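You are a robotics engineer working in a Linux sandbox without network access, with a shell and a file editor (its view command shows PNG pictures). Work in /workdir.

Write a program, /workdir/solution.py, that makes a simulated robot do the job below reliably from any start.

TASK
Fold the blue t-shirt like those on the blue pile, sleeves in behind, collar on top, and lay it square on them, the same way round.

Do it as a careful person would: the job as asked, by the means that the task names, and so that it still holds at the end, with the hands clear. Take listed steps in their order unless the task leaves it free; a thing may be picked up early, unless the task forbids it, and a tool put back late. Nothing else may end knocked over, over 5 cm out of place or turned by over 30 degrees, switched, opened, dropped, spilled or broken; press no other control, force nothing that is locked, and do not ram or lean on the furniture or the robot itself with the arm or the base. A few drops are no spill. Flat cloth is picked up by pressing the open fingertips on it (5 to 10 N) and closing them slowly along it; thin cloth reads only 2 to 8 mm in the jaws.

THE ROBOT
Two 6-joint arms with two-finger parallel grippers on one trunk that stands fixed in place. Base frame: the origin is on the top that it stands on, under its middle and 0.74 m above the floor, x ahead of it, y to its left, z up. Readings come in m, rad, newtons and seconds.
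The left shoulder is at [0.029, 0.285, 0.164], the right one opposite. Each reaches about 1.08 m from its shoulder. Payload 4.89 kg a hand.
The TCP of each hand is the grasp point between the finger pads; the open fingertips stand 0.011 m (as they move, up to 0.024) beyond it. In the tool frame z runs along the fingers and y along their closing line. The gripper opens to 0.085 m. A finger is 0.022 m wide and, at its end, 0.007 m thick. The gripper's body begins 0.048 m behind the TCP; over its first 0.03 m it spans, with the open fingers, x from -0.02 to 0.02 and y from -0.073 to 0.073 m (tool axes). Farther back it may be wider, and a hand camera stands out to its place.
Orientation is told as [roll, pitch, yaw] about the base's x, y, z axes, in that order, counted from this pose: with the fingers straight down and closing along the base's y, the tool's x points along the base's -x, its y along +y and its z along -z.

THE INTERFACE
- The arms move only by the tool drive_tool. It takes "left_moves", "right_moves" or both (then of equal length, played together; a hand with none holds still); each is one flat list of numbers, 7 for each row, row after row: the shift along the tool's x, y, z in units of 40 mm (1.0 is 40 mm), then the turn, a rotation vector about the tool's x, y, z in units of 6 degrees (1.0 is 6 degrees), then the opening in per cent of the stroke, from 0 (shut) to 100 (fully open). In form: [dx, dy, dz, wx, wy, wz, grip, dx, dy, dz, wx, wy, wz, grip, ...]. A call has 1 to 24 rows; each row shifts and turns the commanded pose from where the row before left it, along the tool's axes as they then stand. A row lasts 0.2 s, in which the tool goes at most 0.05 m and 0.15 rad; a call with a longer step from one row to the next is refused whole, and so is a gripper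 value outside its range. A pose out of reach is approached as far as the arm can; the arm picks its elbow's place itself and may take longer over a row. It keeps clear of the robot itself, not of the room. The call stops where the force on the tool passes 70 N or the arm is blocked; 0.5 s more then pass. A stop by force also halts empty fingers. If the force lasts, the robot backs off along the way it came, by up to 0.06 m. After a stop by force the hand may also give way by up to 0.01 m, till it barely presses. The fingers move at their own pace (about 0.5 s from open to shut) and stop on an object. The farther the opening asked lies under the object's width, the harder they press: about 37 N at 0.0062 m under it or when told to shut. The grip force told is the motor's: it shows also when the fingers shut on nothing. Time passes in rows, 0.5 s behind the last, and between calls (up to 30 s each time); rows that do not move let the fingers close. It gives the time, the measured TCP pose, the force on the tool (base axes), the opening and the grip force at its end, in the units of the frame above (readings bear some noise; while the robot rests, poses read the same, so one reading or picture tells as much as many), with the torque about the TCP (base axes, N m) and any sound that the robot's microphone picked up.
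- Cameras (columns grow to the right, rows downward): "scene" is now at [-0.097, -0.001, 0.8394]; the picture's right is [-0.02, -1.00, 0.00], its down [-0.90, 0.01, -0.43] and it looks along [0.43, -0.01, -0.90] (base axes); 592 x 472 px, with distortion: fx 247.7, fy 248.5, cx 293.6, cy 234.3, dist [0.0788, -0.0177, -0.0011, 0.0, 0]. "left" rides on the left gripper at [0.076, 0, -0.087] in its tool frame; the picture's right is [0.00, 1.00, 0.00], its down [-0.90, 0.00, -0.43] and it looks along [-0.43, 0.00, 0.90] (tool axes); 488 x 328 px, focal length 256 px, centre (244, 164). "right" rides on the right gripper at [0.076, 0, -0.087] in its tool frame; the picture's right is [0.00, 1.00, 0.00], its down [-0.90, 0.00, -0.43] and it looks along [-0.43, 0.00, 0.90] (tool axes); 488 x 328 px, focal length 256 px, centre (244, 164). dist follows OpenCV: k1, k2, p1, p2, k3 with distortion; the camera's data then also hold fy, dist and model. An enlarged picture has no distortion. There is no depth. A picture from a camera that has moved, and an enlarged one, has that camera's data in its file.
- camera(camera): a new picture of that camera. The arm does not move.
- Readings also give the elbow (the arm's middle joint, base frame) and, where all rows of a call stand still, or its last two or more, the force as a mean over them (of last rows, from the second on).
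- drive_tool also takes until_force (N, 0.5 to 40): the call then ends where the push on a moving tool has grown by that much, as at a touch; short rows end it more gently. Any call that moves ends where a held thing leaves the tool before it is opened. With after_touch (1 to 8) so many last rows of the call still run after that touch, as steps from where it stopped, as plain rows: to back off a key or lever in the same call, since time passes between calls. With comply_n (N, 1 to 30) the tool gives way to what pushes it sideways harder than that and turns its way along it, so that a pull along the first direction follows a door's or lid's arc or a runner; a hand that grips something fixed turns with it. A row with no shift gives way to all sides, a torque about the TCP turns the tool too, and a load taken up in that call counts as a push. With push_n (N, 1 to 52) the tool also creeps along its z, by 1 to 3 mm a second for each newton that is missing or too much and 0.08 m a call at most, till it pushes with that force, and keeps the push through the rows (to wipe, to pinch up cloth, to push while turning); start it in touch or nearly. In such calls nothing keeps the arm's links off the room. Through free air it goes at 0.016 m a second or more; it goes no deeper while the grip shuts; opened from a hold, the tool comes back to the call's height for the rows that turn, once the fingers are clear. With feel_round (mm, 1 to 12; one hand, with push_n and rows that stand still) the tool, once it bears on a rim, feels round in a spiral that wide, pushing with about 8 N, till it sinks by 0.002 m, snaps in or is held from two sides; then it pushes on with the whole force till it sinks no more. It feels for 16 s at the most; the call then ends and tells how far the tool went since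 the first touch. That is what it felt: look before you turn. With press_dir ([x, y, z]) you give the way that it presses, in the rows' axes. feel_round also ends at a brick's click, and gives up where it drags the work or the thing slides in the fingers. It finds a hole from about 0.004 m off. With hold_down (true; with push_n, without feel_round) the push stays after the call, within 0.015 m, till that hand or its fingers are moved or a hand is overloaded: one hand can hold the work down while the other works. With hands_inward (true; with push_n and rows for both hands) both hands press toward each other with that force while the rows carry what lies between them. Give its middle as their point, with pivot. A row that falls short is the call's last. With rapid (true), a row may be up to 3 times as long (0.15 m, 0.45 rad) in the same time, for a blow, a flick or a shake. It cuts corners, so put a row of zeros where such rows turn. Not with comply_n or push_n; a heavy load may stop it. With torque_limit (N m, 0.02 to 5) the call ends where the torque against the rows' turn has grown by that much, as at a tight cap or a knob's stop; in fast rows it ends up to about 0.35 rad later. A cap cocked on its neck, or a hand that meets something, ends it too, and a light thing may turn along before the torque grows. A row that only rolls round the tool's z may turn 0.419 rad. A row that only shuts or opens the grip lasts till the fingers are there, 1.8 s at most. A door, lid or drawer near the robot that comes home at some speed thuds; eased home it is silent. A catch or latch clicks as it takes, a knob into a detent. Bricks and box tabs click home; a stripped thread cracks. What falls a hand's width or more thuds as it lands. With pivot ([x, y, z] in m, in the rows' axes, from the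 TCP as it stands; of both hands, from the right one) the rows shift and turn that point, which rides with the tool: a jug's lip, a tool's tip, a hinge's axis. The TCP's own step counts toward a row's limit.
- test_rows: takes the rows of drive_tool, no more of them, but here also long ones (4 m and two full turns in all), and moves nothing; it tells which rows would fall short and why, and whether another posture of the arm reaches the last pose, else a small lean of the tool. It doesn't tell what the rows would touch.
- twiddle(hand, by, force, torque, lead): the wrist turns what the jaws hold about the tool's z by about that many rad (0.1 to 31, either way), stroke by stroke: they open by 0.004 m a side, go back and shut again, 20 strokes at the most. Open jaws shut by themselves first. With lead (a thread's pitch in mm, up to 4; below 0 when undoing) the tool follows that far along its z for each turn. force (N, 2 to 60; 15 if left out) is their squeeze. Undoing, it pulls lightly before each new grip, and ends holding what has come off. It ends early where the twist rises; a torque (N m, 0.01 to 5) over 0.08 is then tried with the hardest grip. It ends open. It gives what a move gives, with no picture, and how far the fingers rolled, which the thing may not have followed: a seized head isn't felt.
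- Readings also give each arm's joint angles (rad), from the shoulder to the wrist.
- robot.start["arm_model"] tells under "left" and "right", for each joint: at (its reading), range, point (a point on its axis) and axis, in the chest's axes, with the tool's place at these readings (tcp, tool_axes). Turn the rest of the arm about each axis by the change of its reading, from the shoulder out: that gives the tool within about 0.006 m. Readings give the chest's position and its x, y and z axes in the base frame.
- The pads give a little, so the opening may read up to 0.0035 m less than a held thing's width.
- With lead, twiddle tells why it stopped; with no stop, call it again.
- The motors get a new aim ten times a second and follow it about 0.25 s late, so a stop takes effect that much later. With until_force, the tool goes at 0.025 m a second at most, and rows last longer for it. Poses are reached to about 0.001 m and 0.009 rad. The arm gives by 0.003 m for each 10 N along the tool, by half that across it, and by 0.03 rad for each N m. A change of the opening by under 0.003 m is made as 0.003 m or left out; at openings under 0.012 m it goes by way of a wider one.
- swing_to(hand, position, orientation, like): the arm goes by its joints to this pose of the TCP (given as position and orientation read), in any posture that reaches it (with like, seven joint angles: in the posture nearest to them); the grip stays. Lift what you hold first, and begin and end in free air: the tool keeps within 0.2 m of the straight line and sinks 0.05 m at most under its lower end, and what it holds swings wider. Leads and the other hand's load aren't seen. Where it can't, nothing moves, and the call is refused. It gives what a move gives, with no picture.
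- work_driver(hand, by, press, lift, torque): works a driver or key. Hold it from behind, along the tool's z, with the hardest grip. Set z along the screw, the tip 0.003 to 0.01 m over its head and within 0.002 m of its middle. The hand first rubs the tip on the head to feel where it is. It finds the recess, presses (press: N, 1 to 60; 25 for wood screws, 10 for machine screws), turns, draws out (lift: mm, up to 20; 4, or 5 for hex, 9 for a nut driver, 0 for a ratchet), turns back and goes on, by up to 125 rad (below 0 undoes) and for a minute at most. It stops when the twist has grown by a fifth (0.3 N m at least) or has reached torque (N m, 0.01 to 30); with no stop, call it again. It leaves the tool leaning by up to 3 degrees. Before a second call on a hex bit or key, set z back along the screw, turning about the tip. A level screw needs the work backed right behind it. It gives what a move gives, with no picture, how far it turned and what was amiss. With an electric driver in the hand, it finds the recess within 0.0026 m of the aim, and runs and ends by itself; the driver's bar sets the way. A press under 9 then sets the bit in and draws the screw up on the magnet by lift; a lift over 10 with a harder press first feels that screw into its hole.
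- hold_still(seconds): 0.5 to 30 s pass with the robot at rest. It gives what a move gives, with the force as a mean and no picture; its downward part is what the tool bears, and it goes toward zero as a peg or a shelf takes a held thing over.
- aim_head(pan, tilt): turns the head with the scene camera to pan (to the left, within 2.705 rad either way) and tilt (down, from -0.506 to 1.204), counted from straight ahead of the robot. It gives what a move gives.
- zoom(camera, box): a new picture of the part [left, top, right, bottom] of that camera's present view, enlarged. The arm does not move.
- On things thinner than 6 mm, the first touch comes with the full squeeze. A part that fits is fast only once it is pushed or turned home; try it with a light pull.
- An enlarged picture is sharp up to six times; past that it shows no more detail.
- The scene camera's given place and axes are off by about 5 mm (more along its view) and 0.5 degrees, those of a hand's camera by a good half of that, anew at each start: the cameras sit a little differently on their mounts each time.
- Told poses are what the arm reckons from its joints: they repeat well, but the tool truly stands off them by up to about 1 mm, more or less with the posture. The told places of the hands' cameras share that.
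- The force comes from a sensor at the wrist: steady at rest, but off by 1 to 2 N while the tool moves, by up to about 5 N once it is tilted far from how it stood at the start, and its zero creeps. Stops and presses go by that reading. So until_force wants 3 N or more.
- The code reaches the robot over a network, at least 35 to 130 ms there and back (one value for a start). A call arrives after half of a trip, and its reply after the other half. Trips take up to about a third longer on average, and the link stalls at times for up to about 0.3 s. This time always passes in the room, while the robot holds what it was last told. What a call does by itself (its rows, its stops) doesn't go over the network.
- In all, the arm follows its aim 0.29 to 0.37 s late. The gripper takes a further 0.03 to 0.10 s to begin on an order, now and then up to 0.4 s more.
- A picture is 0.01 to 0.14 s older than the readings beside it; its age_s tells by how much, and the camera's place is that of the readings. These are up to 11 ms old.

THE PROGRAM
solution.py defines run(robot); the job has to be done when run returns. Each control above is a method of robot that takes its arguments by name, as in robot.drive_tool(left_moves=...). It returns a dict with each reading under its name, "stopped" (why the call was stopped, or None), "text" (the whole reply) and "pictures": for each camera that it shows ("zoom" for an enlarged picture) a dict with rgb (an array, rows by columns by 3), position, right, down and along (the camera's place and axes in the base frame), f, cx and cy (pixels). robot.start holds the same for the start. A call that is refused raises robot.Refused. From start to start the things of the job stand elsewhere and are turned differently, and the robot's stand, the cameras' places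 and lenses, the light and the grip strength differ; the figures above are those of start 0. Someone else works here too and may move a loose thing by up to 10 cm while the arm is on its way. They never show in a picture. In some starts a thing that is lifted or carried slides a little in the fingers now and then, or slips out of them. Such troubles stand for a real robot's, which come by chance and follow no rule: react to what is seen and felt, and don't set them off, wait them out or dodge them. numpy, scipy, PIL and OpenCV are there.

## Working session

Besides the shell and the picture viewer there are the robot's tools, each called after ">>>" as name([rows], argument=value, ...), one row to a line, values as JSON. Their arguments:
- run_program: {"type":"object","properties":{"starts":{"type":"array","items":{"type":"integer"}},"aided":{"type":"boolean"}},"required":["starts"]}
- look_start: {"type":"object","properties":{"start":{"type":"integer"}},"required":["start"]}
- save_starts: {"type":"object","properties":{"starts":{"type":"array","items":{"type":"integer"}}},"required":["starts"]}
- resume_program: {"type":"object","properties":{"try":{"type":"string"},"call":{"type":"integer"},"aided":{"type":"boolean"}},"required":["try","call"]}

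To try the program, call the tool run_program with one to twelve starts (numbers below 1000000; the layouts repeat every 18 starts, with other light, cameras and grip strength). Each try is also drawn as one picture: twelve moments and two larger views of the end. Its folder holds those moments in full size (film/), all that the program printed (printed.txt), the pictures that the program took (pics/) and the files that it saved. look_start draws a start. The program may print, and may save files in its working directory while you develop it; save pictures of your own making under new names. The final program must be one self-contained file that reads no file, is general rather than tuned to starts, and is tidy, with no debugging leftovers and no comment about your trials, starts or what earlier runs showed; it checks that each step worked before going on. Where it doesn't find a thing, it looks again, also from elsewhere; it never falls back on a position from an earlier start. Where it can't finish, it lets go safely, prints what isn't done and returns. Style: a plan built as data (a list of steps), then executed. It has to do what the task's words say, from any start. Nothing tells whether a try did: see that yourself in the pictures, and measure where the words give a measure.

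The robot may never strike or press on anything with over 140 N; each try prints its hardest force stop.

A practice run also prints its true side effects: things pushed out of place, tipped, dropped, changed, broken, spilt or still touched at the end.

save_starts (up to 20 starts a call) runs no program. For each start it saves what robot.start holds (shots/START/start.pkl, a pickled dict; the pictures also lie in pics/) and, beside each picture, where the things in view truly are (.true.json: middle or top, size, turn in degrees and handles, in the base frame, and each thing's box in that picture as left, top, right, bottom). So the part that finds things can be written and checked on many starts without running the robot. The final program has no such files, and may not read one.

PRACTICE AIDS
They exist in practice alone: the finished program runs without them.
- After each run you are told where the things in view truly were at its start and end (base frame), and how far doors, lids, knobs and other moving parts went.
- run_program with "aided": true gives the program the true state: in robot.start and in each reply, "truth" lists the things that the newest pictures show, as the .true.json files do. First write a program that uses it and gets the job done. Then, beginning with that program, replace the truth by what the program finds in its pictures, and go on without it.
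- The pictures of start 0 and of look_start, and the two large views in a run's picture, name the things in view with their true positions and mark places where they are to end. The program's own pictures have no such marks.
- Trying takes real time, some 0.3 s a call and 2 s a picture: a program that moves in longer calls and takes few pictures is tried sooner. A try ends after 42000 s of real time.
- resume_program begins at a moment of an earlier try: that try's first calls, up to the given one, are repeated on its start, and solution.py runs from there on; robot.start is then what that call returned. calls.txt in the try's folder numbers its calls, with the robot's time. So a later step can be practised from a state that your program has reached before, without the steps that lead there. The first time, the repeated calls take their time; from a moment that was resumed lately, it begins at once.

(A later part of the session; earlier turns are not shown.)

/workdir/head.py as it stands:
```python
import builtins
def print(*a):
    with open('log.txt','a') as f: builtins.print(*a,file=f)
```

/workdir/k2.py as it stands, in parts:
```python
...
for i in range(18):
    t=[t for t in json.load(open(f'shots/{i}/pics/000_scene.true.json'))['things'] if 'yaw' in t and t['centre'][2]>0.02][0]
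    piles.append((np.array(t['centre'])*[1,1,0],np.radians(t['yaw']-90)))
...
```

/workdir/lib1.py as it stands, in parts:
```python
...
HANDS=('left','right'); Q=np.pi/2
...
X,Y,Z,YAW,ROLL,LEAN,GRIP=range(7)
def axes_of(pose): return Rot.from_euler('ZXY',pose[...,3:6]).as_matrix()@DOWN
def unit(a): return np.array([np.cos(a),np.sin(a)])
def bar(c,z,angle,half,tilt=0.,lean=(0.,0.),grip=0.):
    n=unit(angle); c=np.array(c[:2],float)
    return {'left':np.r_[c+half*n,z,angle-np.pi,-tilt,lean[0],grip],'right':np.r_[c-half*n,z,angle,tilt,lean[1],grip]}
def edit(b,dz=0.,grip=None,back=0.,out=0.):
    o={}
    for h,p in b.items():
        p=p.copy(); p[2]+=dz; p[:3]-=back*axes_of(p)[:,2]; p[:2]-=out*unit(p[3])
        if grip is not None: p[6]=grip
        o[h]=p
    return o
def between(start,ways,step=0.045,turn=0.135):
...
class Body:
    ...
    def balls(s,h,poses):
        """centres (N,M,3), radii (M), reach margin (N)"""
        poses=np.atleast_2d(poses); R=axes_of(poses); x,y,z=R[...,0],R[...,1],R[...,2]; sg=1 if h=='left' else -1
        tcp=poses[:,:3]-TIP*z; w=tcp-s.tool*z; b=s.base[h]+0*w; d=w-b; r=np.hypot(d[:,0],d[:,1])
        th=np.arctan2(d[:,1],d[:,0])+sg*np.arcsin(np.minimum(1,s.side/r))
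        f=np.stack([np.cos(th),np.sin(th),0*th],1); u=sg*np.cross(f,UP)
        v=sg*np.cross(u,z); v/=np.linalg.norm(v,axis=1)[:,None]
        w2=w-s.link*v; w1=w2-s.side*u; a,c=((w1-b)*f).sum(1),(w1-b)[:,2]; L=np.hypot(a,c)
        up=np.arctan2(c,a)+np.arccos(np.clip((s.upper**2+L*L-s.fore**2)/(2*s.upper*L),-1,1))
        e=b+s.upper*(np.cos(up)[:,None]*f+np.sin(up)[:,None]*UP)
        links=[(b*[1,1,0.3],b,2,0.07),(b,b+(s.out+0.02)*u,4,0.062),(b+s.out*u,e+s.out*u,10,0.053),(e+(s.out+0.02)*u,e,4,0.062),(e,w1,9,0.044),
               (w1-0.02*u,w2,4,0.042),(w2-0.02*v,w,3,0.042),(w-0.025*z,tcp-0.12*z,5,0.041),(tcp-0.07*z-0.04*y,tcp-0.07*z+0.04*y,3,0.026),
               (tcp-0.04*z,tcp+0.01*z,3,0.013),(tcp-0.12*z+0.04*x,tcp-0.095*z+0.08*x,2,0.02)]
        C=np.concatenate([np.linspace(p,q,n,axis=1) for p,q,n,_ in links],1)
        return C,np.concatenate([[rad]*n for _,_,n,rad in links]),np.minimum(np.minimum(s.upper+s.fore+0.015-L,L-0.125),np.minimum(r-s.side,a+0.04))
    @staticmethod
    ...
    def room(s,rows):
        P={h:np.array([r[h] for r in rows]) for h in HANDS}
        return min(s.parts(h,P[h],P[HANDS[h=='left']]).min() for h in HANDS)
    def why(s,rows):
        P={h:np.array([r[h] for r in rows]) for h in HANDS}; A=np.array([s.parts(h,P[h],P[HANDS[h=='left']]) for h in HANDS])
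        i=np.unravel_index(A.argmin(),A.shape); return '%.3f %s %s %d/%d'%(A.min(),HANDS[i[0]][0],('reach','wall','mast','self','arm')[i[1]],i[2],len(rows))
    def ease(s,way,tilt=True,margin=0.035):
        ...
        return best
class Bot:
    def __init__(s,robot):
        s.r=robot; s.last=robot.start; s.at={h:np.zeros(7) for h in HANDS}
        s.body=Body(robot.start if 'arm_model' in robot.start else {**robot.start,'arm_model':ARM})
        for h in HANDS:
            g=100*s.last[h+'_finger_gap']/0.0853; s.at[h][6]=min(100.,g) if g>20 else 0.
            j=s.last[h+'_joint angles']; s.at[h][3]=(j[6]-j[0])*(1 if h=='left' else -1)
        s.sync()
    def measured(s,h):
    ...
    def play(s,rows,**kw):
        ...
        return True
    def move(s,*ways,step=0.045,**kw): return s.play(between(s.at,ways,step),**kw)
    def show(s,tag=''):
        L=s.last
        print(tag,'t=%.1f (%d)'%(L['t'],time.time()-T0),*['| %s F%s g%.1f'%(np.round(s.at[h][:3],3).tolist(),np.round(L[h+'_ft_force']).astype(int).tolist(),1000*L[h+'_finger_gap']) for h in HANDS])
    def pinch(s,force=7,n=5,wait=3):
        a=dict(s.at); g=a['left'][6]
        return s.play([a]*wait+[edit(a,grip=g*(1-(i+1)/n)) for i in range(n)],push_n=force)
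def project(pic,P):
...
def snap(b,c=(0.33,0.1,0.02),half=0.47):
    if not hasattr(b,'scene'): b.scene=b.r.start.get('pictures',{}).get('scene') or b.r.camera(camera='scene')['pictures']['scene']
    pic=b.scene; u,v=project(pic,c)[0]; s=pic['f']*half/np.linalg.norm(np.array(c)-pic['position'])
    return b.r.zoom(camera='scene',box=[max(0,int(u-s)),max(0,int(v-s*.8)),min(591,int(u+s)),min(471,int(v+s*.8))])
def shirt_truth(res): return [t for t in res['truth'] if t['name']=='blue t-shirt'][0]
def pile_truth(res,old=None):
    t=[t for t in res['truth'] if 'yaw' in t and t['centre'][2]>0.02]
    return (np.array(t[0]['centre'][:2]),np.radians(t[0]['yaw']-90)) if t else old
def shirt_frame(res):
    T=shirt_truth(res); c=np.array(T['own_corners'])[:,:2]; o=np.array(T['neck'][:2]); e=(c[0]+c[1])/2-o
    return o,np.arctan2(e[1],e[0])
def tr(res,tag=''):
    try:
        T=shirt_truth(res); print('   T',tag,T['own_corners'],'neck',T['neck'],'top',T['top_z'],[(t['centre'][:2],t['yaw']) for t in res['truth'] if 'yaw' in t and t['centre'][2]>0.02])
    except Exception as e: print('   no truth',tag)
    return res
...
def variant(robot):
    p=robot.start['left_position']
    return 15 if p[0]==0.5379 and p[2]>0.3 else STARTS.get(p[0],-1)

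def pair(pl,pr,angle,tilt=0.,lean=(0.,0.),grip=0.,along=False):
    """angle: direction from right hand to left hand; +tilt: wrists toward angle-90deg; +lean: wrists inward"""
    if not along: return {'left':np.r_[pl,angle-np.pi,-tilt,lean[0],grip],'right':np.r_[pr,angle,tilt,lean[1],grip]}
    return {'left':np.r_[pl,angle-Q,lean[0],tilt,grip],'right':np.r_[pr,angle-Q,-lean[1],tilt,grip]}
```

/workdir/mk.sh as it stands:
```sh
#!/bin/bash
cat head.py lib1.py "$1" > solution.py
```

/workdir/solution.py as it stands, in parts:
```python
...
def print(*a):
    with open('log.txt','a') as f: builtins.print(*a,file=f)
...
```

```bash
cd /workdir && python - <<'E'
s=open('lib1.py').read()
s=s.replace('''    def pinch(s,force=7,n=5,wait=3):
        a=dict(s.at); g=a['left'][6]
        return s.play([a]*wait+[edit(a,grip=g*(1-(i+1)/n)) for i in range(n)],push_n=force)''','''    def pinch(s,force=7,n=5,wait=3,shift=None):
        a=dict(s.at); g=a['left'][6]; rows=[a]*wait
        for i in range(n):
            r=edit(a,grip=g*(1-(i+1)/n))
            if shift is not None:
                for h in HANDS: r[h][:2]+=np.broadcast_to(shift,(2,2))[HANDS.index(h)]*min(1,(i+2)/n)
            rows.append(r)
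        return s.play(rows,push_n=force)''')
open('lib1.py','w').write(s)
E
cat > e5.py <<'E'
class Frame:
    def __init__(s,o,a): s.o=np.array(o[:2],float); s.a=a; s.ex,s.n=unit(a),unit(a+Q)
    def __call__(s,x,u,z=0.): return np.r_[s.o+x*s.ex+u*s.n,z]
    def local(s,p): d=np.array(p[:2])-s.o; return np.array([d@s.ex,d@s.n])
AW=np.radians(-80); WORK=Frame(np.array([0.315,-0.045])-0.215*unit(AW),AW)
def seat(P):
    for h in HANDS:
        R=axes_of(P[h]); P[h][Z]+=0.011*abs(R[2,0])+(0.00043*P[h][GRIP]+0.005)*abs(R[2,1])
    return P
def opA(E,F):
    s0,s1=0.022,0.418; c=F((s0+s1)/2,0.097)[:2]; H=(s1-s0)/2; ang=F.a+np.pi; W=WORK; end=W.a+np.pi
    P=seat(E.ease(bar(c,0.005,ang,H,0,(0,0),36),tilt=False,margin=0.03)); L=np.array([P[h][LEAN] for h in HANDS])
    hover=E.ease(bar(c+[0.03,-0.3*c[1]],0.15,ang,H-0.03,0,L,36))
    def B(p,z,f,tilt=0,lean=L): return E.ease(bar(p,z,ang+(end-ang)*f,H+0.003,tilt,lean),margin=0.025)
    lift=[B((c[0]+0.03,c[1]*0.85),0.066,0),B((0.41,c[1]*0.4),0.176,0.16),B((0.46,0),0.276,0.4),B((0.50,0),0.346,0.65),B(W(0.22,0.28),0.376,1)]
    lay=[B(W(0.22,0.265),0.346,1),B(W(0.22,0.10),0.19,1,0,(0.1,0.15)),B(W(0.22,-0.05),0.045,1,-0.15,(0.2,0.3)),B(W(0.22,-0.082),0.015,1,-0.15,(0.2,0.3))]
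    return hover,P,lift,lay
def opB(E,F,sleeve,hem):
    w=0.0125; g=30; A=np.array([sleeve+[0.016,-0.016-w],hem+[-0.02,-0.01-w]]); ang=F.a+np.pi
    P=seat(pair(F(*A[0],0.005),F(*A[1],0.005),ang,0,(0,0),g)); hover=edit(P,dz=0.10)
    u0=A[:,1]-w; u1=0.195-u0; r=(u0-u1)/2; ways=[]
    for th in np.radians([25,55,90,125,155,180]):
        u=(u0+u1)/2+r*np.cos(th); z=0.004+np.array([0.65,0.8])*r*np.sin(th)+0.012*th/np.pi
        ways.append(E.ease(pair(F(A[0,0],u[0],z[0]),F(A[1,0],u[1],z[1]),ang,-0.35*th/np.pi,(0,0.15*th/np.pi)),margin=0.025))
    return hover,P,-w*F.n,ways
def opC(E,F,length,height,g):
    w=0.00043*g; t=0.078; c=0.013+w; ang=F.a-Q
    P=seat(pair(F(c,-t,0.007),F(c,t,0.007),ang,0,(-0.1,-0.15),g)); hover=edit(P,dz=0.10)
    s0=c+w; s1=length+0.006-s0; r=(s1-s0)/2; ways=[]
    for th in np.radians([20,45,70,90,110,135,160,180]):
        k=th/np.pi; x=(s0+s1)/2-r*np.cos(th); z=0.006+min(height*np.sin(th)**1.3,1.0*r*(1-np.cos(th))+0.02)+0.018*k
        ways.append(E.ease(pair(F(x,-t-0.001,z),F(x,t+0.001,z),ang,-0.15*np.sin(th)+0.1*k,(-0.1-0.1*k,-0.15-0.2*k)),margin=0.025))
    return hover,P,w*F.ex,ways
def opD(E,F,pile,kind):
    """F: origin at the neck, x toward the fold"""
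    pc,pa=pile; G=Frame(pc,pa); shift=None
    if kind<2:
        g=(60,80)[kind]; w=0.00043*g; t=0.106-w; x=0.035; lean=-np.arcsin(0.011/(2*w)); tilt=0.3; along=True; z=0.002; L=np.array([lean,lean]); held=x
    elif kind==2:
        g=70; w=0.03; t=0.072; x=0.015+w; tilt=0; along=False; z=0.013; L=np.array([-0.2,-0.35]); held=x+w; shift=w*F.ex
    else:
        g=60; w=0.026; t=0.075; x=w-0.012; tilt=-0.2; along=False; z=0.002; L=np.array([-0.2,-0.35]); held=x+w; shift=w*F.ex
    P=seat(pair(F(x,t,z),F(x,-t,z),F.a+Q,tilt,L,g,along)); hover=edit(P,dz=0.10)
    def B(p,z,k,tilt):
        a=F.a+(pa-F.a)*k+Q; p=np.array(p[:2]); n=unit(a)
        return E.ease(pair(np.r_[p+t*n,z],np.r_[p-t*n,z],a,tilt,L,0,along),margin=0.025)
    length=0.218-held; d=-0.096+held
    lift=[B(F(held+0.03,0),0.06,0,0.3),B(F(0.16,0),0.18,0,0.3),B(F(0.24,0),0.07+length,0.15,0.2),B((F(0.22,0)[:2]+G(0.12,0)[:2])/2+[0.03,0],0.075+length,0.7,0.1),B(G(0.135,0),0.07+length,1,0)]
    lay=[B(G(0.125,0),0.045+length,1,0),B(G((0.12+d)/2,0),0.055+length/2,1,0.3),B(G(d+0.02,0),0.088,1,0.55),B(G(d,0),0.068,1,0.55)]
    return hover,P,shift,lift,lay
def looks(b,tag,**k):
    b.r.camera(camera='left'); b.r.camera(camera='right'); return tr(snap(b,**k),tag)
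def pileview(E,pc,right): return E.ease({'left':np.r_[pc[0]+0.02,pc[1]+0.02,0.22,-0.5,0,0.4,100],'right':right})
def rigid(A,B):
    A,B=np.array(A),np.array(B); a,b=A-A.mean(0),B-B.mean(0)
    th=np.arctan2((a[:,0]*b[:,1]-a[:,1]*b[:,0]).sum(),(a*b).sum()); F=Frame((0,0),th)
    return Frame(B.mean(0)-F(*A.mean(0))[:2],th)
def release(b,way,g,*more):
    op=edit(way,grip=g); b.move(op,op,edit(op,back=0.015),edit(op,back=0.03),edit(op,back=0.07),*more)
def run(robot):
    b=Bot(robot); E=b.body; v=variant(robot); print('wall',time.strftime('%X'),v)
    pile=pile_truth(tr(snap(b),'start'))
    height=(0.07,0.12,0.17)[v%3]; kind=v//3%4; gC=(36,50)[v%2]
    print('variant',height,kind,gC)
    hover,P,lift,lay=opA(E,Frame(*shirt_frame(robot.start)))
    b.move(hover,edit(P,dz=0.03),P); b.pinch(); b.show('pinchA lean %.1f'%P['left'][LEAN])
    b.move(*lift); b.show('hang')
    pile=pile_truth(tr(snap(b),'hang'),pile)
    b.move(*lay,step=0.035); b.show('laid')
    release(b,lay[-1],40,VIEW); T=shirt_truth(looks(b,'A')); c=np.array(T['own_corners'])[:,:2]
    F=rigid([(0,0),(0.433,0.165),(0.092,0.256)],[T['neck'][:2],c[0],c[3]]); print('frame',F.o,np.degrees(F.a),F.local(c[3]),F.local(c[0]))
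    hover,P,shift,ways=opB(E,F,F.local(c[3]),F.local(c[0]))
    b.move(hover); looks(b,'hoverB'); b.move(edit(P,dz=0.02),P); b.pinch(7,6,3,shift); b.show('pinchB')
    b.move(*ways,step=0.025); b.show('laidB'); looks(b,'laidB')
    release(b,ways[-1],35,VIEW); res=looks(b,'B'); T=shirt_truth(res); c=np.array(T['own_corners'])[:,:2]
    F=Frame(T['neck'],F.a); length=(F.local(c[0])[0]+F.local(c[1])[0])/2; print('length',length,F.local(c[0]),F.local(c[1]),F.local(c[2]),F.local(c[3]))
    pile=pile_truth(res,pile)
    if pile is None: b.move(pileview(E,(0.35,0.4),VIEW['right'])); pile=pile_truth(robot.camera(camera='left'),pile)
    hover,P,shift,ways=opC(E,F,length,height,gC)
    b.move(edit(hover,dz=0.05),hover); looks(b,'hoverC'); b.move(edit(P,dz=0.02),P); b.pinch(7,8,3,shift); b.show('pinchC')
    b.move(*ways[:5],step=0.03); looks(b,'midC'); b.move(*ways[5:],step=0.03); b.show('laidC'); looks(b,'laidC')
    release(b,ways[-1],35,edit(ways[-1],dz=0.13,grip=60)); res=looks(b,'C'); T=shirt_truth(res); pile=pile_truth(res,pile)
    F=Frame(T['neck'],F.a+np.pi)
    hover,P,shift,lift,lay=opD(E,F,pile,kind)
    b.move(hover); looks(b,'hoverD'); b.move(edit(P,dz=0.025),P); b.pinch(8,10,3,shift); b.show('pinchD'); looks(b,'pinchD')
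    b.move(*lift[:3],step=0.035); b.show('lift'); looks(b,'lift')
    b.move(*lift[3:]); b.show('over'); looks(b,'over')
    b.move(*lay,step=0.028); b.show('laid'); looks(b,'laid')
    pc=pile[0]
    release(b,lay[-1],40,edit(lay[-1],back=0.1,dz=0.06,grip=40)); b.move(pileview(E,pc,np.r_[0.42,0.05,0.13,b.at['right'][YAW],0,0,100]))
    looks(b,'end',c=(*pc,0.05),half=0.2); b.show('end')
VIEW=edit(bar((0.40,-0.04),0.22,Q+0.17,0.2),grip=100)
E
./mk.sh e5.py
cat > chk.py <<'E'
import json,pickle,numpy as np,sys
src=open('solution.py').read().split('\n',3)[3]; exec(src)
for i in range(18):
    d=pickle.load(open(f'shots/{i}/start.pkl','rb')); res={'truth':json.load(open(f'shots/{i}/pics/000_scene.true.json'))['things']}
    class R: start=d
    b=Bot(R); E=b.body; v=i
    height=(0.07,0.12,0.17)[v%3]; kind=v//3%4; gC=(36,50)[v%2]
    pile=pile_truth(res); rel=lambda w:[edit(w,back=0.07)]
    hover,P,lift,lay=opA(E,Frame(*shirt_frame(res))); segs=[[hover,edit(P,dz=.03),P],lift+lay+rel(lay[-1])+[VIEW]]
    hover,P,shift,ways=opB(E,WORK,np.array([.092,.256]),np.array([.433,.165])); segs+=[[hover,P]+ways+rel(ways[-1])+[VIEW]]
    hover,P,shift,ways=opC(E,WORK,0.433,height,gC); segs+=[[edit(hover,dz=.05),hover,P]+ways+rel(ways[-1])+[edit(ways[-1],dz=.13)]]
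    hover,P,shift,lift,lay=opD(E,Frame(WORK(0.437,0),WORK.a+np.pi),pile,kind); segs+=[[hover,P],lift,lay,rel(lay[-1])+[edit(lay[-1],back=0.1,dz=0.06),pileview(E,pile[0],np.r_[0.42,0.05,0.13,lay[-1]['right'][3],0,0,100])]]
    cur=b.at; out=[]
    for ways in segs:
        rows=between(cur,ways); out.append(E.why(rows)[:12].replace('0.0','').ljust(9)); cur=ways[-1]
        for r0,r1 in zip(rows,rows[1:]):
            for h in HANDS:
                if Rot.from_matrix(axes_of(r0[h]).T@axes_of(r1[h])).magnitude()>0.147: print('TURN')
    print('%2d'%i,kind,'|'.join(out),np.round([lay[0]['right'][3:6],lay[-1]['right'][4:6].tolist()+[0],lay[-1]['left'][3:6]],1).tolist())
E
python chk.py
```

```text
 0 0 40 l mast|02 r wall|58 l wall|-23 l arm|-75 l arm|15 l wall|64 l arm |77 l arm  [[-0.1, 0.2, 0.0], [0.2, 0.6, 0.0], [-0.1, -0.2, 0.6]]
 1 0 19 l wall|03 r wall|58 l wall|-23 l arm|-75 l arm|-26 l wal|27 r arm |03 r reac [[0.3, 0.4, -0.1], [0.3, 0.6, 0.0], [0.3, -0.2, 0.6]]
 2 0 34 l mast|02 r wall|59 l wall|-23 l arm|-75 l arm|-05 l wal|37 r reac|15 r reac [[0.2, 0.3, 0.0], [0.2, 0.6, 0.0], [0.2, -0.2, 0.6]]
 3 1 25 l mast|03 r wall|59 l wall|-23 l arm|-75 l arm|12 l wall|28 r arm |47 l arm  [[-0.1, 0.2, 0.0], [0.2, 0.7, 0.0], [-0.1, -0.2, 0.6]]
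 4 1 31 l mast|03 r wall|59 l wall|-23 l arm|-76 l arm|11 l wall|25 r reac|01 r reac [[0.3, 0.3, 0.0], [0.2, 0.6, 0.0], [0.3, -0.2, 0.6]]
 5 1 39 l wall|03 r wall|58 l wall|-23 l arm|-75 l arm|24 l arm |38 l arm |47 l arm  [[-0.1, 0.2, 0.0], [0.2, 0.6, 0.0], [-0.1, -0.2, 0.6]]
 6 2 35 l wall|02 r wall|59 l wall|-23 l arm|-74 l arm|25 l wall|0.115 r wall|0.118 r wall [[1.5, 0.0, -0.4], [0.6, -0.4, 0.0], [-1.6, -0.6, -0.2]]
 7 2 41 l mast|02 r wall|58 l wall|-23 l arm|-74 l arm|01 l wall|36 r reac|11 r reac [[1.9, 0.0, -0.4], [0.6, -0.4, 0.0], [-1.2, -0.6, -0.2]]
 8 2 28 l mast|03 r wall|59 l wall|-23 l arm|-74 l arm|12 l wall|0.104 r mast|0.108 l wall [[1.6, 0.0, -0.4], [0.6, -0.4, 0.0], [-1.5, -0.6, -0.2]]
 9 3 29 l mast|02 r wall|59 l wall|-23 l arm|-78 l arm|20 l wall|0.116 r wall|0.119 r wall [[1.5, 0.0, -0.4], [0.6, -0.4, 0.0], [-1.6, -0.6, -0.2]]
10 3 34 l mast|03 r wall|59 l wall|-23 l arm|-77 l arm|-09 l wal|25 l arm |53 l arm  [[1.4, 0.0, -0.4], [0.8, -0.1, 0.0], [-1.7, -0.6, -0.2]]
11 3 26 l mast|03 r wall|59 l wall|-23 l arm|-77 l arm|15 l wall|88 r reac|0.112 r mast [[1.5, 0.0, -0.4], [0.6, -0.4, 0.0], [-1.6, -0.6, -0.2]]
12 0 40 l wall|03 r wall|59 l wall|-23 l arm|-75 l arm|06 l wall|64 l arm |77 l arm  [[-0.1, 0.2, 0.0], [0.2, 0.6, 0.0], [-0.1, -0.2, 0.6]]
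13 0 40 l wall|03 r wall|59 l wall|-23 l arm|-75 l arm|-12 l wal|27 r reac|-14 r rea [[0.5, 0.3, -0.1], [0.2, 0.6, 0.0], [0.5, -0.2, 0.6]]
14 0 27 l mast|02 r wall|59 l wall|-23 l arm|-75 l arm|13 l wall|64 l arm |77 l arm  [[-0.2, 0.2, 0.0], [0.2, 0.6, 0.0], [-0.2, -0.2, 0.6]]
15 1 33 l mast|03 r wall|59 l wall|-23 l arm|-75 l arm|-02 l wal|35 r reac|-06 r rea [[0.4, 0.3, -0.1], [0.2, 0.6, 0.0], [0.4, -0.2, 0.6]]
16 1 37 l mast|03 r wall|58 l wall|-23 l arm|-76 l arm|17 l wall|29 r arm |47 l arm  [[-0.2, 0.2, 0.0], [0.2, 0.6, 0.0], [-0.2, -0.2, 0.6]]
17 1 37 l mast|03 r wall|59 l wall|-23 l arm|-75 l arm|04 l wall|38 l arm |21 r reac [[0.3, 0.3, 0.0], [0.2, 0.6, 0.0], [0.3, -0.2, 0.6]]
```

```bash
cd /workdir && cat >> chk.py <<'E'
    if len(sys.argv)>1 and i==int(sys.argv[1]):
        cur=b.at
        for ways in segs:
            print('--')
            for w in ways: print(np.round(w['left'][:6],2).tolist(),np.round(w['right'][:6],2).tolist(),'at',E.why([w]),'path',E.why(between(cur,[w]))); cur=w
E
python chk.py 1 | sed -n 2,70p
```

```text
 1 0 19 l wall|03 r wall|58 l wall|-23 l arm|-75 l arm|-26 l wal|27 r arm |03 r reac [[0.3, 0.4, -0.1], [0.3, 0.6, 0.0], [0.3, -0.2, 0.6]]
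--
[0.19, 0.1, 0.15, -0.0, 0.1, 0.1] [0.52, 0.1, 0.15, 3.14, 0.0, 0.0] at 0.041 l wall 0/1 path 0.029 l wall 18/24
[0.13, 0.14, 0.03, -0.0, 0.0, 0.0] [0.52, 0.14, 0.03, 3.14, 0.0, 0.0] at 0.020 l wall 0/1 path 0.019 l wall 2/4
[0.13, 0.14, 0.0, -0.0, 0.0, 0.0] [0.52, 0.14, 0.0, 3.14, 0.0, 0.0] at 0.051 l wall 0/1 path 0.051 l wall 0/1
--
[0.16, 0.12, 0.07, -0.0, 0.0, 0.0] [0.56, 0.12, 0.07, 3.14, 0.0, 0.0] at 0.025 l wall 0/1 path 0.025 l wall 1/2
[0.21, 0.1, 0.18, -0.22, 0.1, 0.0] [0.61, 0.01, 0.18, 2.92, 0.0, 0.0] at 0.030 l wall 0/1 path 0.022 l wall 0/4
[0.29, 0.11, 0.28, -0.56, 0.0, 0.0] [0.63, -0.11, 0.28, 2.58, 0.0, 0.0] at 0.035 l wall 0/1 path 0.026 l wall 1/4
[0.38, 0.16, 0.35, -0.91, 0.0, 0.0] [0.62, -0.16, 0.35, 2.23, 0.0, 0.0] at 0.077 l wall 0/1 path 0.044 l wall 0/3
[0.56, 0.2, 0.38, -1.4, 0.0, 0.0] [0.63, -0.2, 0.38, 1.75, 0.0, 0.0] at 0.145 r reach 0/1 path 0.106 l wall 0/5
[0.54, 0.19, 0.35, -1.4, 0.0, 0.0] [0.61, -0.2, 0.35, 1.75, 0.0, 0.0] at 0.177 r reach 0/1 path 0.177 r reach 0/1
[0.38, 0.17, 0.19, -1.4, 0.0, 0.1] [0.45, -0.23, 0.19, 1.75, 0.0, 0.15] at 0.107 l wall 0/1 path 0.107 l wall 5/6
[0.23, 0.14, 0.04, -1.4, 0.15, 0.2] [0.3, -0.26, 0.04, 1.75, -0.15, 0.3] at 0.077 r wall 0/1 path 0.077 r wall 4/5
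[0.2, 0.13, 0.02, -1.4, 0.15, 0.2] [0.27, -0.26, 0.02, 1.75, -0.15, 0.3] at 0.047 r self 0/1 path 0.047 r self 0/1
[0.19, 0.12, 0.08, -1.4, 0.15, 0.2] [0.26, -0.24, 0.08, 1.75, -0.15, 0.3] at 0.003 r wall 0/1 path 0.003 r wall 1/2
[0.37, 0.16, 0.22, -1.4, -0.0, 0.0] [0.43, -0.24, 0.22, 1.74, 0.0, 0.0] at 0.077 l wall 0/1 path 0.006 r wall 0/6
--
[0.52, 0.1, 0.11, -1.4, 0.0, 0.0] [0.49, -0.22, 0.11, 1.75, 0.0, 0.0] at 0.171 l wall 0/1 path 0.116 l wall 0/5
[0.52, 0.1, 0.0, -1.4, 0.0, 0.0] [0.49, -0.22, 0.0, 1.75, 0.0, 0.0] at 0.171 l wall 0/1 path 0.171 l wall 0/3
[0.5, 0.1, 0.04, -1.4, 0.05, 0.0] [0.47, -0.22, 0.02, 1.75, -0.05, 0.02] at 0.166 l wall 0/1 path 0.166 l wall 0/1
[0.46, 0.09, 0.07, -1.4, 0.11, 0.0] [0.46, -0.22, 0.03, 1.75, -0.11, 0.05] at 0.157 l wall 0/1 path 0.157 l wall 1/2
[0.39, 0.08, 0.09, -1.4, 0.18, 0.0] [0.45, -0.22, 0.04, 1.75, -0.18, 0.08] at 0.141 l wall 0/1 path 0.141 l wall 1/2
[0.33, 0.07, 0.07, -1.4, 0.24, 0.0] [0.43, -0.23, 0.03, 1.75, -0.24, 0.1] at 0.122 l wall 0/1 path 0.122 l wall 1/2
[0.29, 0.06, 0.05, -1.4, 0.3, 0.0] [0.42, -0.23, 0.03, 1.75, -0.3, 0.13] at 0.104 r self 0/1 path 0.104 r self 1/2
[0.28, 0.06, 0.02, -1.4, 0.35, 0.0] [0.41, -0.23, 0.02, 1.75, -0.35, 0.15] at 0.091 r self 0/1 path 0.091 r self 0/1
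[0.25, 0.05, 0.08, -1.4, 0.35, 0.0] [0.39, -0.22, 0.08, 1.75, -0.35, 0.15] at 0.088 l mast 0/1 path 0.088 l mast 1/2
[0.37, 0.16, 0.22, -1.4, -0.0, 0.0] [0.43, -0.24, 0.22, 1.74, 0.0, 0.0] at 0.077 l wall 0/1 path 0.058 l wall 2/5
--
[0.21, 0.12, 0.16, -6.11, 0.0, -0.1] [0.36, 0.15, 0.16, -2.97, 0.0, -0.15] at -0.002 l wall 0/1 path -0.023 l arm 19/35
[0.21, 0.12, 0.11, -6.11, 0.0, -0.1] [0.36, 0.15, 0.11, -2.97, 0.0, -0.15] at 0.019 l wall 0/1 path 0.007 l wall 0/2
[0.21, 0.12, 0.01, -6.11, 0.0, -0.1] [0.36, 0.15, 0.01, -2.97, 0.0, -0.15] at 0.064 l arm 0/1 path 0.039 l wall 0/3
[0.21, 0.09, 0.04, -6.11, 0.04, -0.11] [0.37, 0.12, 0.04, -2.97, -0.04, -0.17] at 0.067 l arm 0/1 path 0.067 l arm 0/1
[0.22, 0.05, 0.08, -6.11, 0.08, -0.12] [0.37, 0.08, 0.08, -2.97, -0.08, -0.2] at 0.070 l arm 0/1 path 0.068 l arm 0/2
[0.23, -0.01, 0.12, -6.11, 0.1, -0.14] [0.38, 0.02, 0.12, -2.97, -0.1, -0.23] at 0.071 l arm 0/1 path 0.070 l arm 0/2
[0.24, -0.06, 0.14, -6.11, 0.1, -0.15] [0.39, -0.04, 0.14, -2.97, -0.1, -0.25] at 0.074 l arm 0/1 path 0.072 l arm 0/2
[0.25, -0.12, 0.13, -6.11, 0.08, -0.16] [0.4, -0.09, 0.13, -2.97, -0.08, -0.27] at 0.079 l arm 0/1 path 0.076 l arm 0/2
[0.26, -0.18, 0.1, -6.11, 0.03, -0.18] [0.41, -0.15, 0.1, -2.97, -0.03, -0.3] at 0.080 r arm 0/1 path 0.080 r arm 1/2
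[0.26, -0.21, 0.05, -6.11, -0.04, -0.19] [0.42, -0.19, 0.05, -2.97, 0.04, -0.33] at 0.064 l arm 0/1 path 0.064 l arm 1/2
[0.27, -0.22, 0.02, -6.11, -0.1, -0.2] [0.42, -0.2, 0.02, -2.97, 0.1, -0.35] at 0.058 l arm 0/1 path 0.058 l arm 0/1
[0.25, -0.22, 0.09, -6.11, -0.1, -0.2] [0.44, -0.19, 0.09, -2.97, 0.1, -0.35] at 0.042 l arm 0/1 path 0.042 l arm 1/2
[0.27, -0.22, 0.15, -6.11, -0.1, -0.2] [0.42, -0.2, 0.15, -2.97, 0.1, -0.35] at 0.069 l arm 0/1 path 0.057 l arm 0/2
--
[0.27, -0.24, 0.11, 1.75, -0.21, 0.3] [0.43, -0.22, 0.11, 1.75, 0.21, 0.3] at 0.069 l arm 0/1 path -0.075 l arm 33/61
[0.27, -0.24, 0.01, 1.75, -0.21, 0.3] [0.43, -0.22, 0.01, 1.75, 0.21, 0.3] at 0.063 l mast 0/1 path 0.063 l mast 2/3
--
[0.26, -0.21, 0.06, 1.75, -0.21, 0.3] [0.42, -0.19, 0.06, 1.75, 0.21, 0.3] at 0.069 l arm 0/1 path 0.069 l arm 0/2
[0.25, -0.12, 0.18, 1.75, -0.21, 0.3] [0.4, -0.09, 0.18, 1.75, 0.21, 0.3] at 0.069 l arm 0/1 path 0.064 l mast 2/4
[0.23, -0.02, 0.25, 1.53, -0.21, 0.2] [0.39, -0.03, 0.25, 1.53, 0.21, 0.2] at 0.047 l wall 0/1 path 0.047 l wall 2/3
[0.35, 0.29, 0.26, 0.76, -0.11, 0.2] [0.46, 0.17, 0.26, 0.76, 0.21, 0.1] at 0.025 l wall 0/1 path -0.026 l wall 3/8
[0.42, 0.59, 0.25, 0.33, -0.21, 0.0] [0.47, 0.44, 0.25, 0.33, 0.41, -0.1] at 0.024 r reach 0/1 path 0.024 r reach 6/7
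--
[0.41, 0.58, 0.23, 0.33, -0.21, 0.0] [0.46, 0.43, 0.23, 0.33, 0.41, -0.1] at 0.040 r reach 0/1 path 0.040 r reach 0/1
[0.32, 0.55, 0.15, 0.33, -0.21, 0.3] [0.37, 0.4, 0.15, 0.33, 0.31, 0.3] at 0.033 r reach 0/1 path 0.033 r reach 3/4
[0.25, 0.53, 0.09, 0.33, -0.21, 0.55] [0.3, 0.38, 0.09, 0.33, 0.21, 0.55] at 0.027 r reach 0/1 path 0.027 r reach 2/3
[0.23, 0.52, 0.07, 0.33, -0.21, 0.55] [0.28, 0.37, 0.07, 0.33, 0.31, 0.55] at 0.027 r arm 0/1 path 0.027 r arm 0/1
--
[0.26, 0.55, 0.13, 0.33, -0.21, 0.55] [0.33, 0.37, 0.12, 0.33, 0.31, 0.55] at 0.036 r reach 0/1 path 0.036 r reach 1/2
[0.28, 0.56, 0.21, 0.33, -0.21, 0.55] [0.34, 0.36, 0.21, 0.33, 0.31, 0.55] at 0.003 r reach 0/1 path 0.003 r reach 1/2
[0.34, 0.49, 0.22, -0.5, 0.0, 0.4] [0.42, 0.05, 0.13, 0.33, 0.0, 0.0] at 0.101 l wall 0/1 path 0.041 r reach 0/8
 2 0 34 l mast|02 r wall|59 l wall|-23 l arm|-75 l arm|-05 l wal|37 r reac|15 r reac [[0.2, 0.3, 0.0], [0.2, 0.6, 0.0], [0.2, -0.2, 0.6]]
 3 1 25 l mast|03 r wall|59 l wall|-23 l arm|-75 l arm|12 l wall|28 r arm |47 l arm  [[-0.1, 0.2, 0.0], [0.2, 0.7, 0.0], [-0.1, -0.2, 0.6]]
 4 1 31 l mast|03 r wall|59 l wall|-23 l arm|-76 l arm|11 l wall|25 r reac|01 r reac [[0.3, 0.3, 0.0], [0.2, 0.6, 0.0], [0.3, -0.2, 0.6]]
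 5 1 39 l wall|03 r wall|58 l wall|-23 l arm|-75 l arm|24 l arm |38 l arm |47 l arm  [[-0.1, 0.2, 0.0], [0.2, 0.6, 0.0], [-0.1, -0.2, 0.6]]
 6 2 35 l wall|02 r wall|59 l wall|-23 l arm|-74 l arm|25 l wall|0.115 r wall|0.118 r wall [[1.5, 0.0, -0.4], [0.6, -0.4, 0.0], [-1.6, -0.6, -0.2]]
 7 2 41 l mast|02 r wall|58 l wall|-23 l arm|-74 l arm|01 l wall|36 r reac|11 r reac [[1.9, 0.0, -0.4], [0.6, -0.4, 0.0], [-1.2, -0.6, -0.2]]
 8 2 28 l mast|03 r wall|59 l wall|-23 l arm|-74 l arm|12 l wall|0.104 r mast|0.108 l wall [[1.6, 0.0, -0.4], [0.6, -0.4, 0.0], [-1.5, -0.6, -0.2]]
 9 3 29 l mast|02 r wall|59 l wall|-23 l arm|-78 l arm|20 l wall|0.116 r wall|0.119 r wall [[1.5, 0.0, -0.4], [0.6, -0.4, 0.0], [-1.6, -0.6, -0.2]]
10 3 34 l mast|03 r wall|59 l wall|-23 l arm|-77 l arm|-09 l wal|25 l arm |53 l arm  [[1.4, 0.0, -0.4], [0.8, -0.1, 0.0], [-1.7, -0.6, -0.2]]
```

```bash
cd /workdir && python - <<'E'
s=open('lib1.py').read()
s=s[:s.index('def pair(')]+'''def posed(p,yaw,w,grip): return np.r_[p,yaw,-w@unit(yaw+Q),w@unit(yaw),grip]
def pair(pl,pr,angle,tilt=0.,lean=(0.,0.),grip=0.,spin=(-2,0)):
    """angle: direction from right hand to left hand; +tilt: wrists toward angle-90deg; +lean: wrists inward"""
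    t=tilt*unit(angle-Q); n=unit(angle)
    return {'left':posed(pl,angle+Q*spin[0],t-lean[0]*n,grip),'right':posed(pr,angle+Q*spin[1],t+lean[1]*n,grip)}
'''
s=s.replace('''        return C,np.concatenate([[rad]*n for _,_,n,rad in links]),np.minimum(np.minimum(s.upper+s.fore+0.015-L,L-0.125),np.minimum(r-s.side,a+0.04))''',
'''        roll=np.arctan2(-(y*v).sum(1),-(x*v).sum(1)); roll+=2*np.pi*np.round((poses[:,3]-th-roll)/(2*np.pi))
        return C,np.concatenate([[rad]*n for _,_,n,rad in links]),np.min([s.upper+s.fore+0.015-L,L-0.125,r-s.side,a+0.04,0.4*(3.05-abs(roll))],0)''')
s=s.replace('''class Bot:''','''    def route(s,a,ways,depth=3):
        out=[]
        for w in ways:
            if depth and s.room(between(a,[w]))<0.015: out+=s.route(a,[s.ease({h:(a[h]+w[h])/2 for h in HANDS}),w],depth-1)
            else: out.append(w)
            a=w
        return out
class Bot:''')
s=s.replace("return s.play(between(s.at,ways,step),**kw)","return s.play(between(s.at,s.body.route(s.at,ways),step),**kw)")
open('lib1.py','w').write(s)
s=open('e5.py').read()
s=s.replace("c=0.013+w; ang=F.a-Q","c=0.013+w; ang=F.a+3*Q").replace("(-0.1,-0.15),g)); hover=edit(P,dz=0.10)","(-0.1,-0.15),g,(-2,-2))); hover=E.ease(edit(P,dz=0.10))").replace("(-0.1-0.1*k,-0.15-0.2*k))","(-0.1-0.1*k,-0.15-0.2*k),0,(-2,-2))")
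s=s.replace("along=True","along=(-1,-1)").replace("along=False","along=(-2,-2)")
s=s.replace("b.move(edit(hover,dz=0.05),hover)","b.move(hover)")
s=s.replace("def release(b,way,g,*more):\n    op=edit(way,grip=g); b.move(op,op,edit(op,back=0.015),edit(op,back=0.03),edit(op,back=0.07),*more)",
"def away(E,way,g):\n    op=edit(way,grip=g); return [op,op,edit(op,back=0.015),edit(op,back=0.03),E.ease(edit(op,back=0.065),margin=0.025)]\ndef release(b,way,g,*more): b.move(*away(b.body,way,g),*more)")
s=s.replace("edit(lay[-1],back=0.1,dz=0.06,grip=40))","E.ease(edit(lay[-1],back=0.09,dz=0.04,grip=40)))")
open('e5.py','w').write(s)
s=open('chk.py').read()
s=s.replace("rel=lambda w:[edit(w,back=0.07)]","rel=lambda w:away(E,w,35)").replace("edit(hover,dz=.05),","").replace("edit(lay[-1],back=0.1,dz=0.06)","E.ease(edit(lay[-1],back=0.09,dz=0.04))").replace("rows=between(cur,ways)","rows=between(cur,E.route(cur,ways))").replace("between(cur,[w])","between(cur,E.route(cur,[w]))")
open('chk.py','w').write(s)
E
./mk.sh e5.py; time python chk.py
```

```text
 0 0 40 l mast|24 r wall|60 l wall|27 l wall|52 l arm |27 l wall|64 l arm |64 l arm  [[-0.1, 0.2, -0.0], [0.2, 0.6, 0.0], [-0.1, -0.2, 0.6]]
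 1 0 19 l wall|22 l wall|60 l wall|24 l wall|52 l arm |24 l wall|27 r arm |27 r arm  [[0.3, 0.4, -0.1], [0.3, 0.5, 0.0], [0.3, -0.2, 0.6]]
 2 0 34 l mast|25 r wall|60 l wall|27 l wall|52 l arm |27 l wall|37 r reac|46 r reac [[0.2, 0.3, -0.0], [0.2, 0.6, 0.0], [0.2, -0.2, 0.6]]
 3 1 25 l mast|25 r wall|60 l wall|24 l wall|22 l arm |25 l wall|28 r arm |28 r arm  [[-0.1, 0.2, -0.0], [0.2, 0.6, 0.0], [-0.1, -0.2, 0.5]]
 4 1 31 l mast|25 r wall|60 l wall|27 l wall|22 l arm |28 l wall|25 r reac|38 l arm  [[0.3, 0.3, -0.0], [0.2, 0.6, 0.0], [0.3, -0.2, 0.6]]
 5 1 39 l wall|25 r wall|60 l wall|24 l wall|22 l arm |24 l arm |38 l arm |38 l arm  [[-0.1, 0.2, -0.0], [0.2, 0.6, 0.0], [-0.1, -0.2, 0.6]]
 6 2 35 l wall|25 r wall|60 l wall|27 l wall|51 l mast|25 l wall|77 l arm |77 l arm  [[-1.6, 0.0, 0.3], [-0.5, 0.4, 0.0], [-1.6, -0.5, -0.2]]
 7 2 41 l mast|25 r wall|60 l wall|24 l wall|51 l mast|31 l wall|36 r reac|43 r reac [[-1.2, 0.0, 0.4], [-0.6, 0.4, 0.0], [-1.2, -0.6, -0.2]]
 8 2 28 l mast|25 r wall|60 l wall|27 l wall|51 l mast|28 l wall|77 l arm |77 l arm  [[-1.5, 0.0, 0.3], [-0.5, 0.4, 0.0], [-1.5, -0.6, -0.2]]
 9 3 29 l mast|25 r wall|60 l wall|24 l wall|12 l mast|20 l wall|83 l arm |83 l arm  [[-1.6, 0.0, 0.4], [-0.6, 0.4, 0.0], [-1.6, -0.6, -0.2]]
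10 3 34 l mast|25 r wall|60 l wall|27 l wall|11 l mast|25 l wall|25 l arm |28 l arm  [[-1.7, 0.0, 0.4], [-0.8, 0.2, 0.0], [-1.7, -0.6, -0.2]]
11 3 26 l mast|25 r wall|60 l wall|24 l wall|12 l mast|28 l wall|83 l arm |83 l arm  [[-1.6, 0.0, 0.3], [-0.5, 0.4, 0.0], [-1.6, -0.5, -0.2]]
12 0 40 l wall|25 r wall|60 l wall|27 l wall|52 l arm |29 l wall|64 l arm |64 l arm  [[-0.1, 0.2, -0.0], [0.2, 0.6, 0.0], [-0.1, -0.2, 0.6]]
13 0 40 l wall|25 r wall|60 l wall|24 l wall|52 l arm |21 l wall|27 r reac|27 r reac [[0.5, 0.3, -0.1], [0.2, 0.6, 0.0], [0.5, -0.2, 0.6]]
14 0 27 l mast|24 r wall|60 l wall|27 l wall|52 l arm |24 l wall|64 l arm |64 l arm  [[-0.2, 0.2, -0.0], [0.2, 0.6, 0.0], [-0.2, -0.2, 0.6]]
15 1 33 l mast|25 r wall|60 l wall|24 l wall|22 l arm |15 l wall|35 r reac|35 r reac [[0.4, 0.3, -0.1], [0.2, 0.6, 0.0], [0.4, -0.2, 0.6]]
16 1 37 l mast|25 r wall|60 l wall|27 l wall|22 l arm |17 l wall|29 r arm |29 r arm  [[-0.2, 0.2, -0.0], [0.2, 0.6, 0.0], [-0.2, -0.2, 0.6]]
17 1 37 l mast|25 r wall|60 l wall|24 l wall|22 l arm |28 r reac|38 l arm |38 l arm  [[0.3, 0.3, -0.0], [0.2, 0.6, 0.0], [0.3, -0.2, 0.6]]
real	0m6.294s
user	0m6.069s
sys	0m0.240s
```

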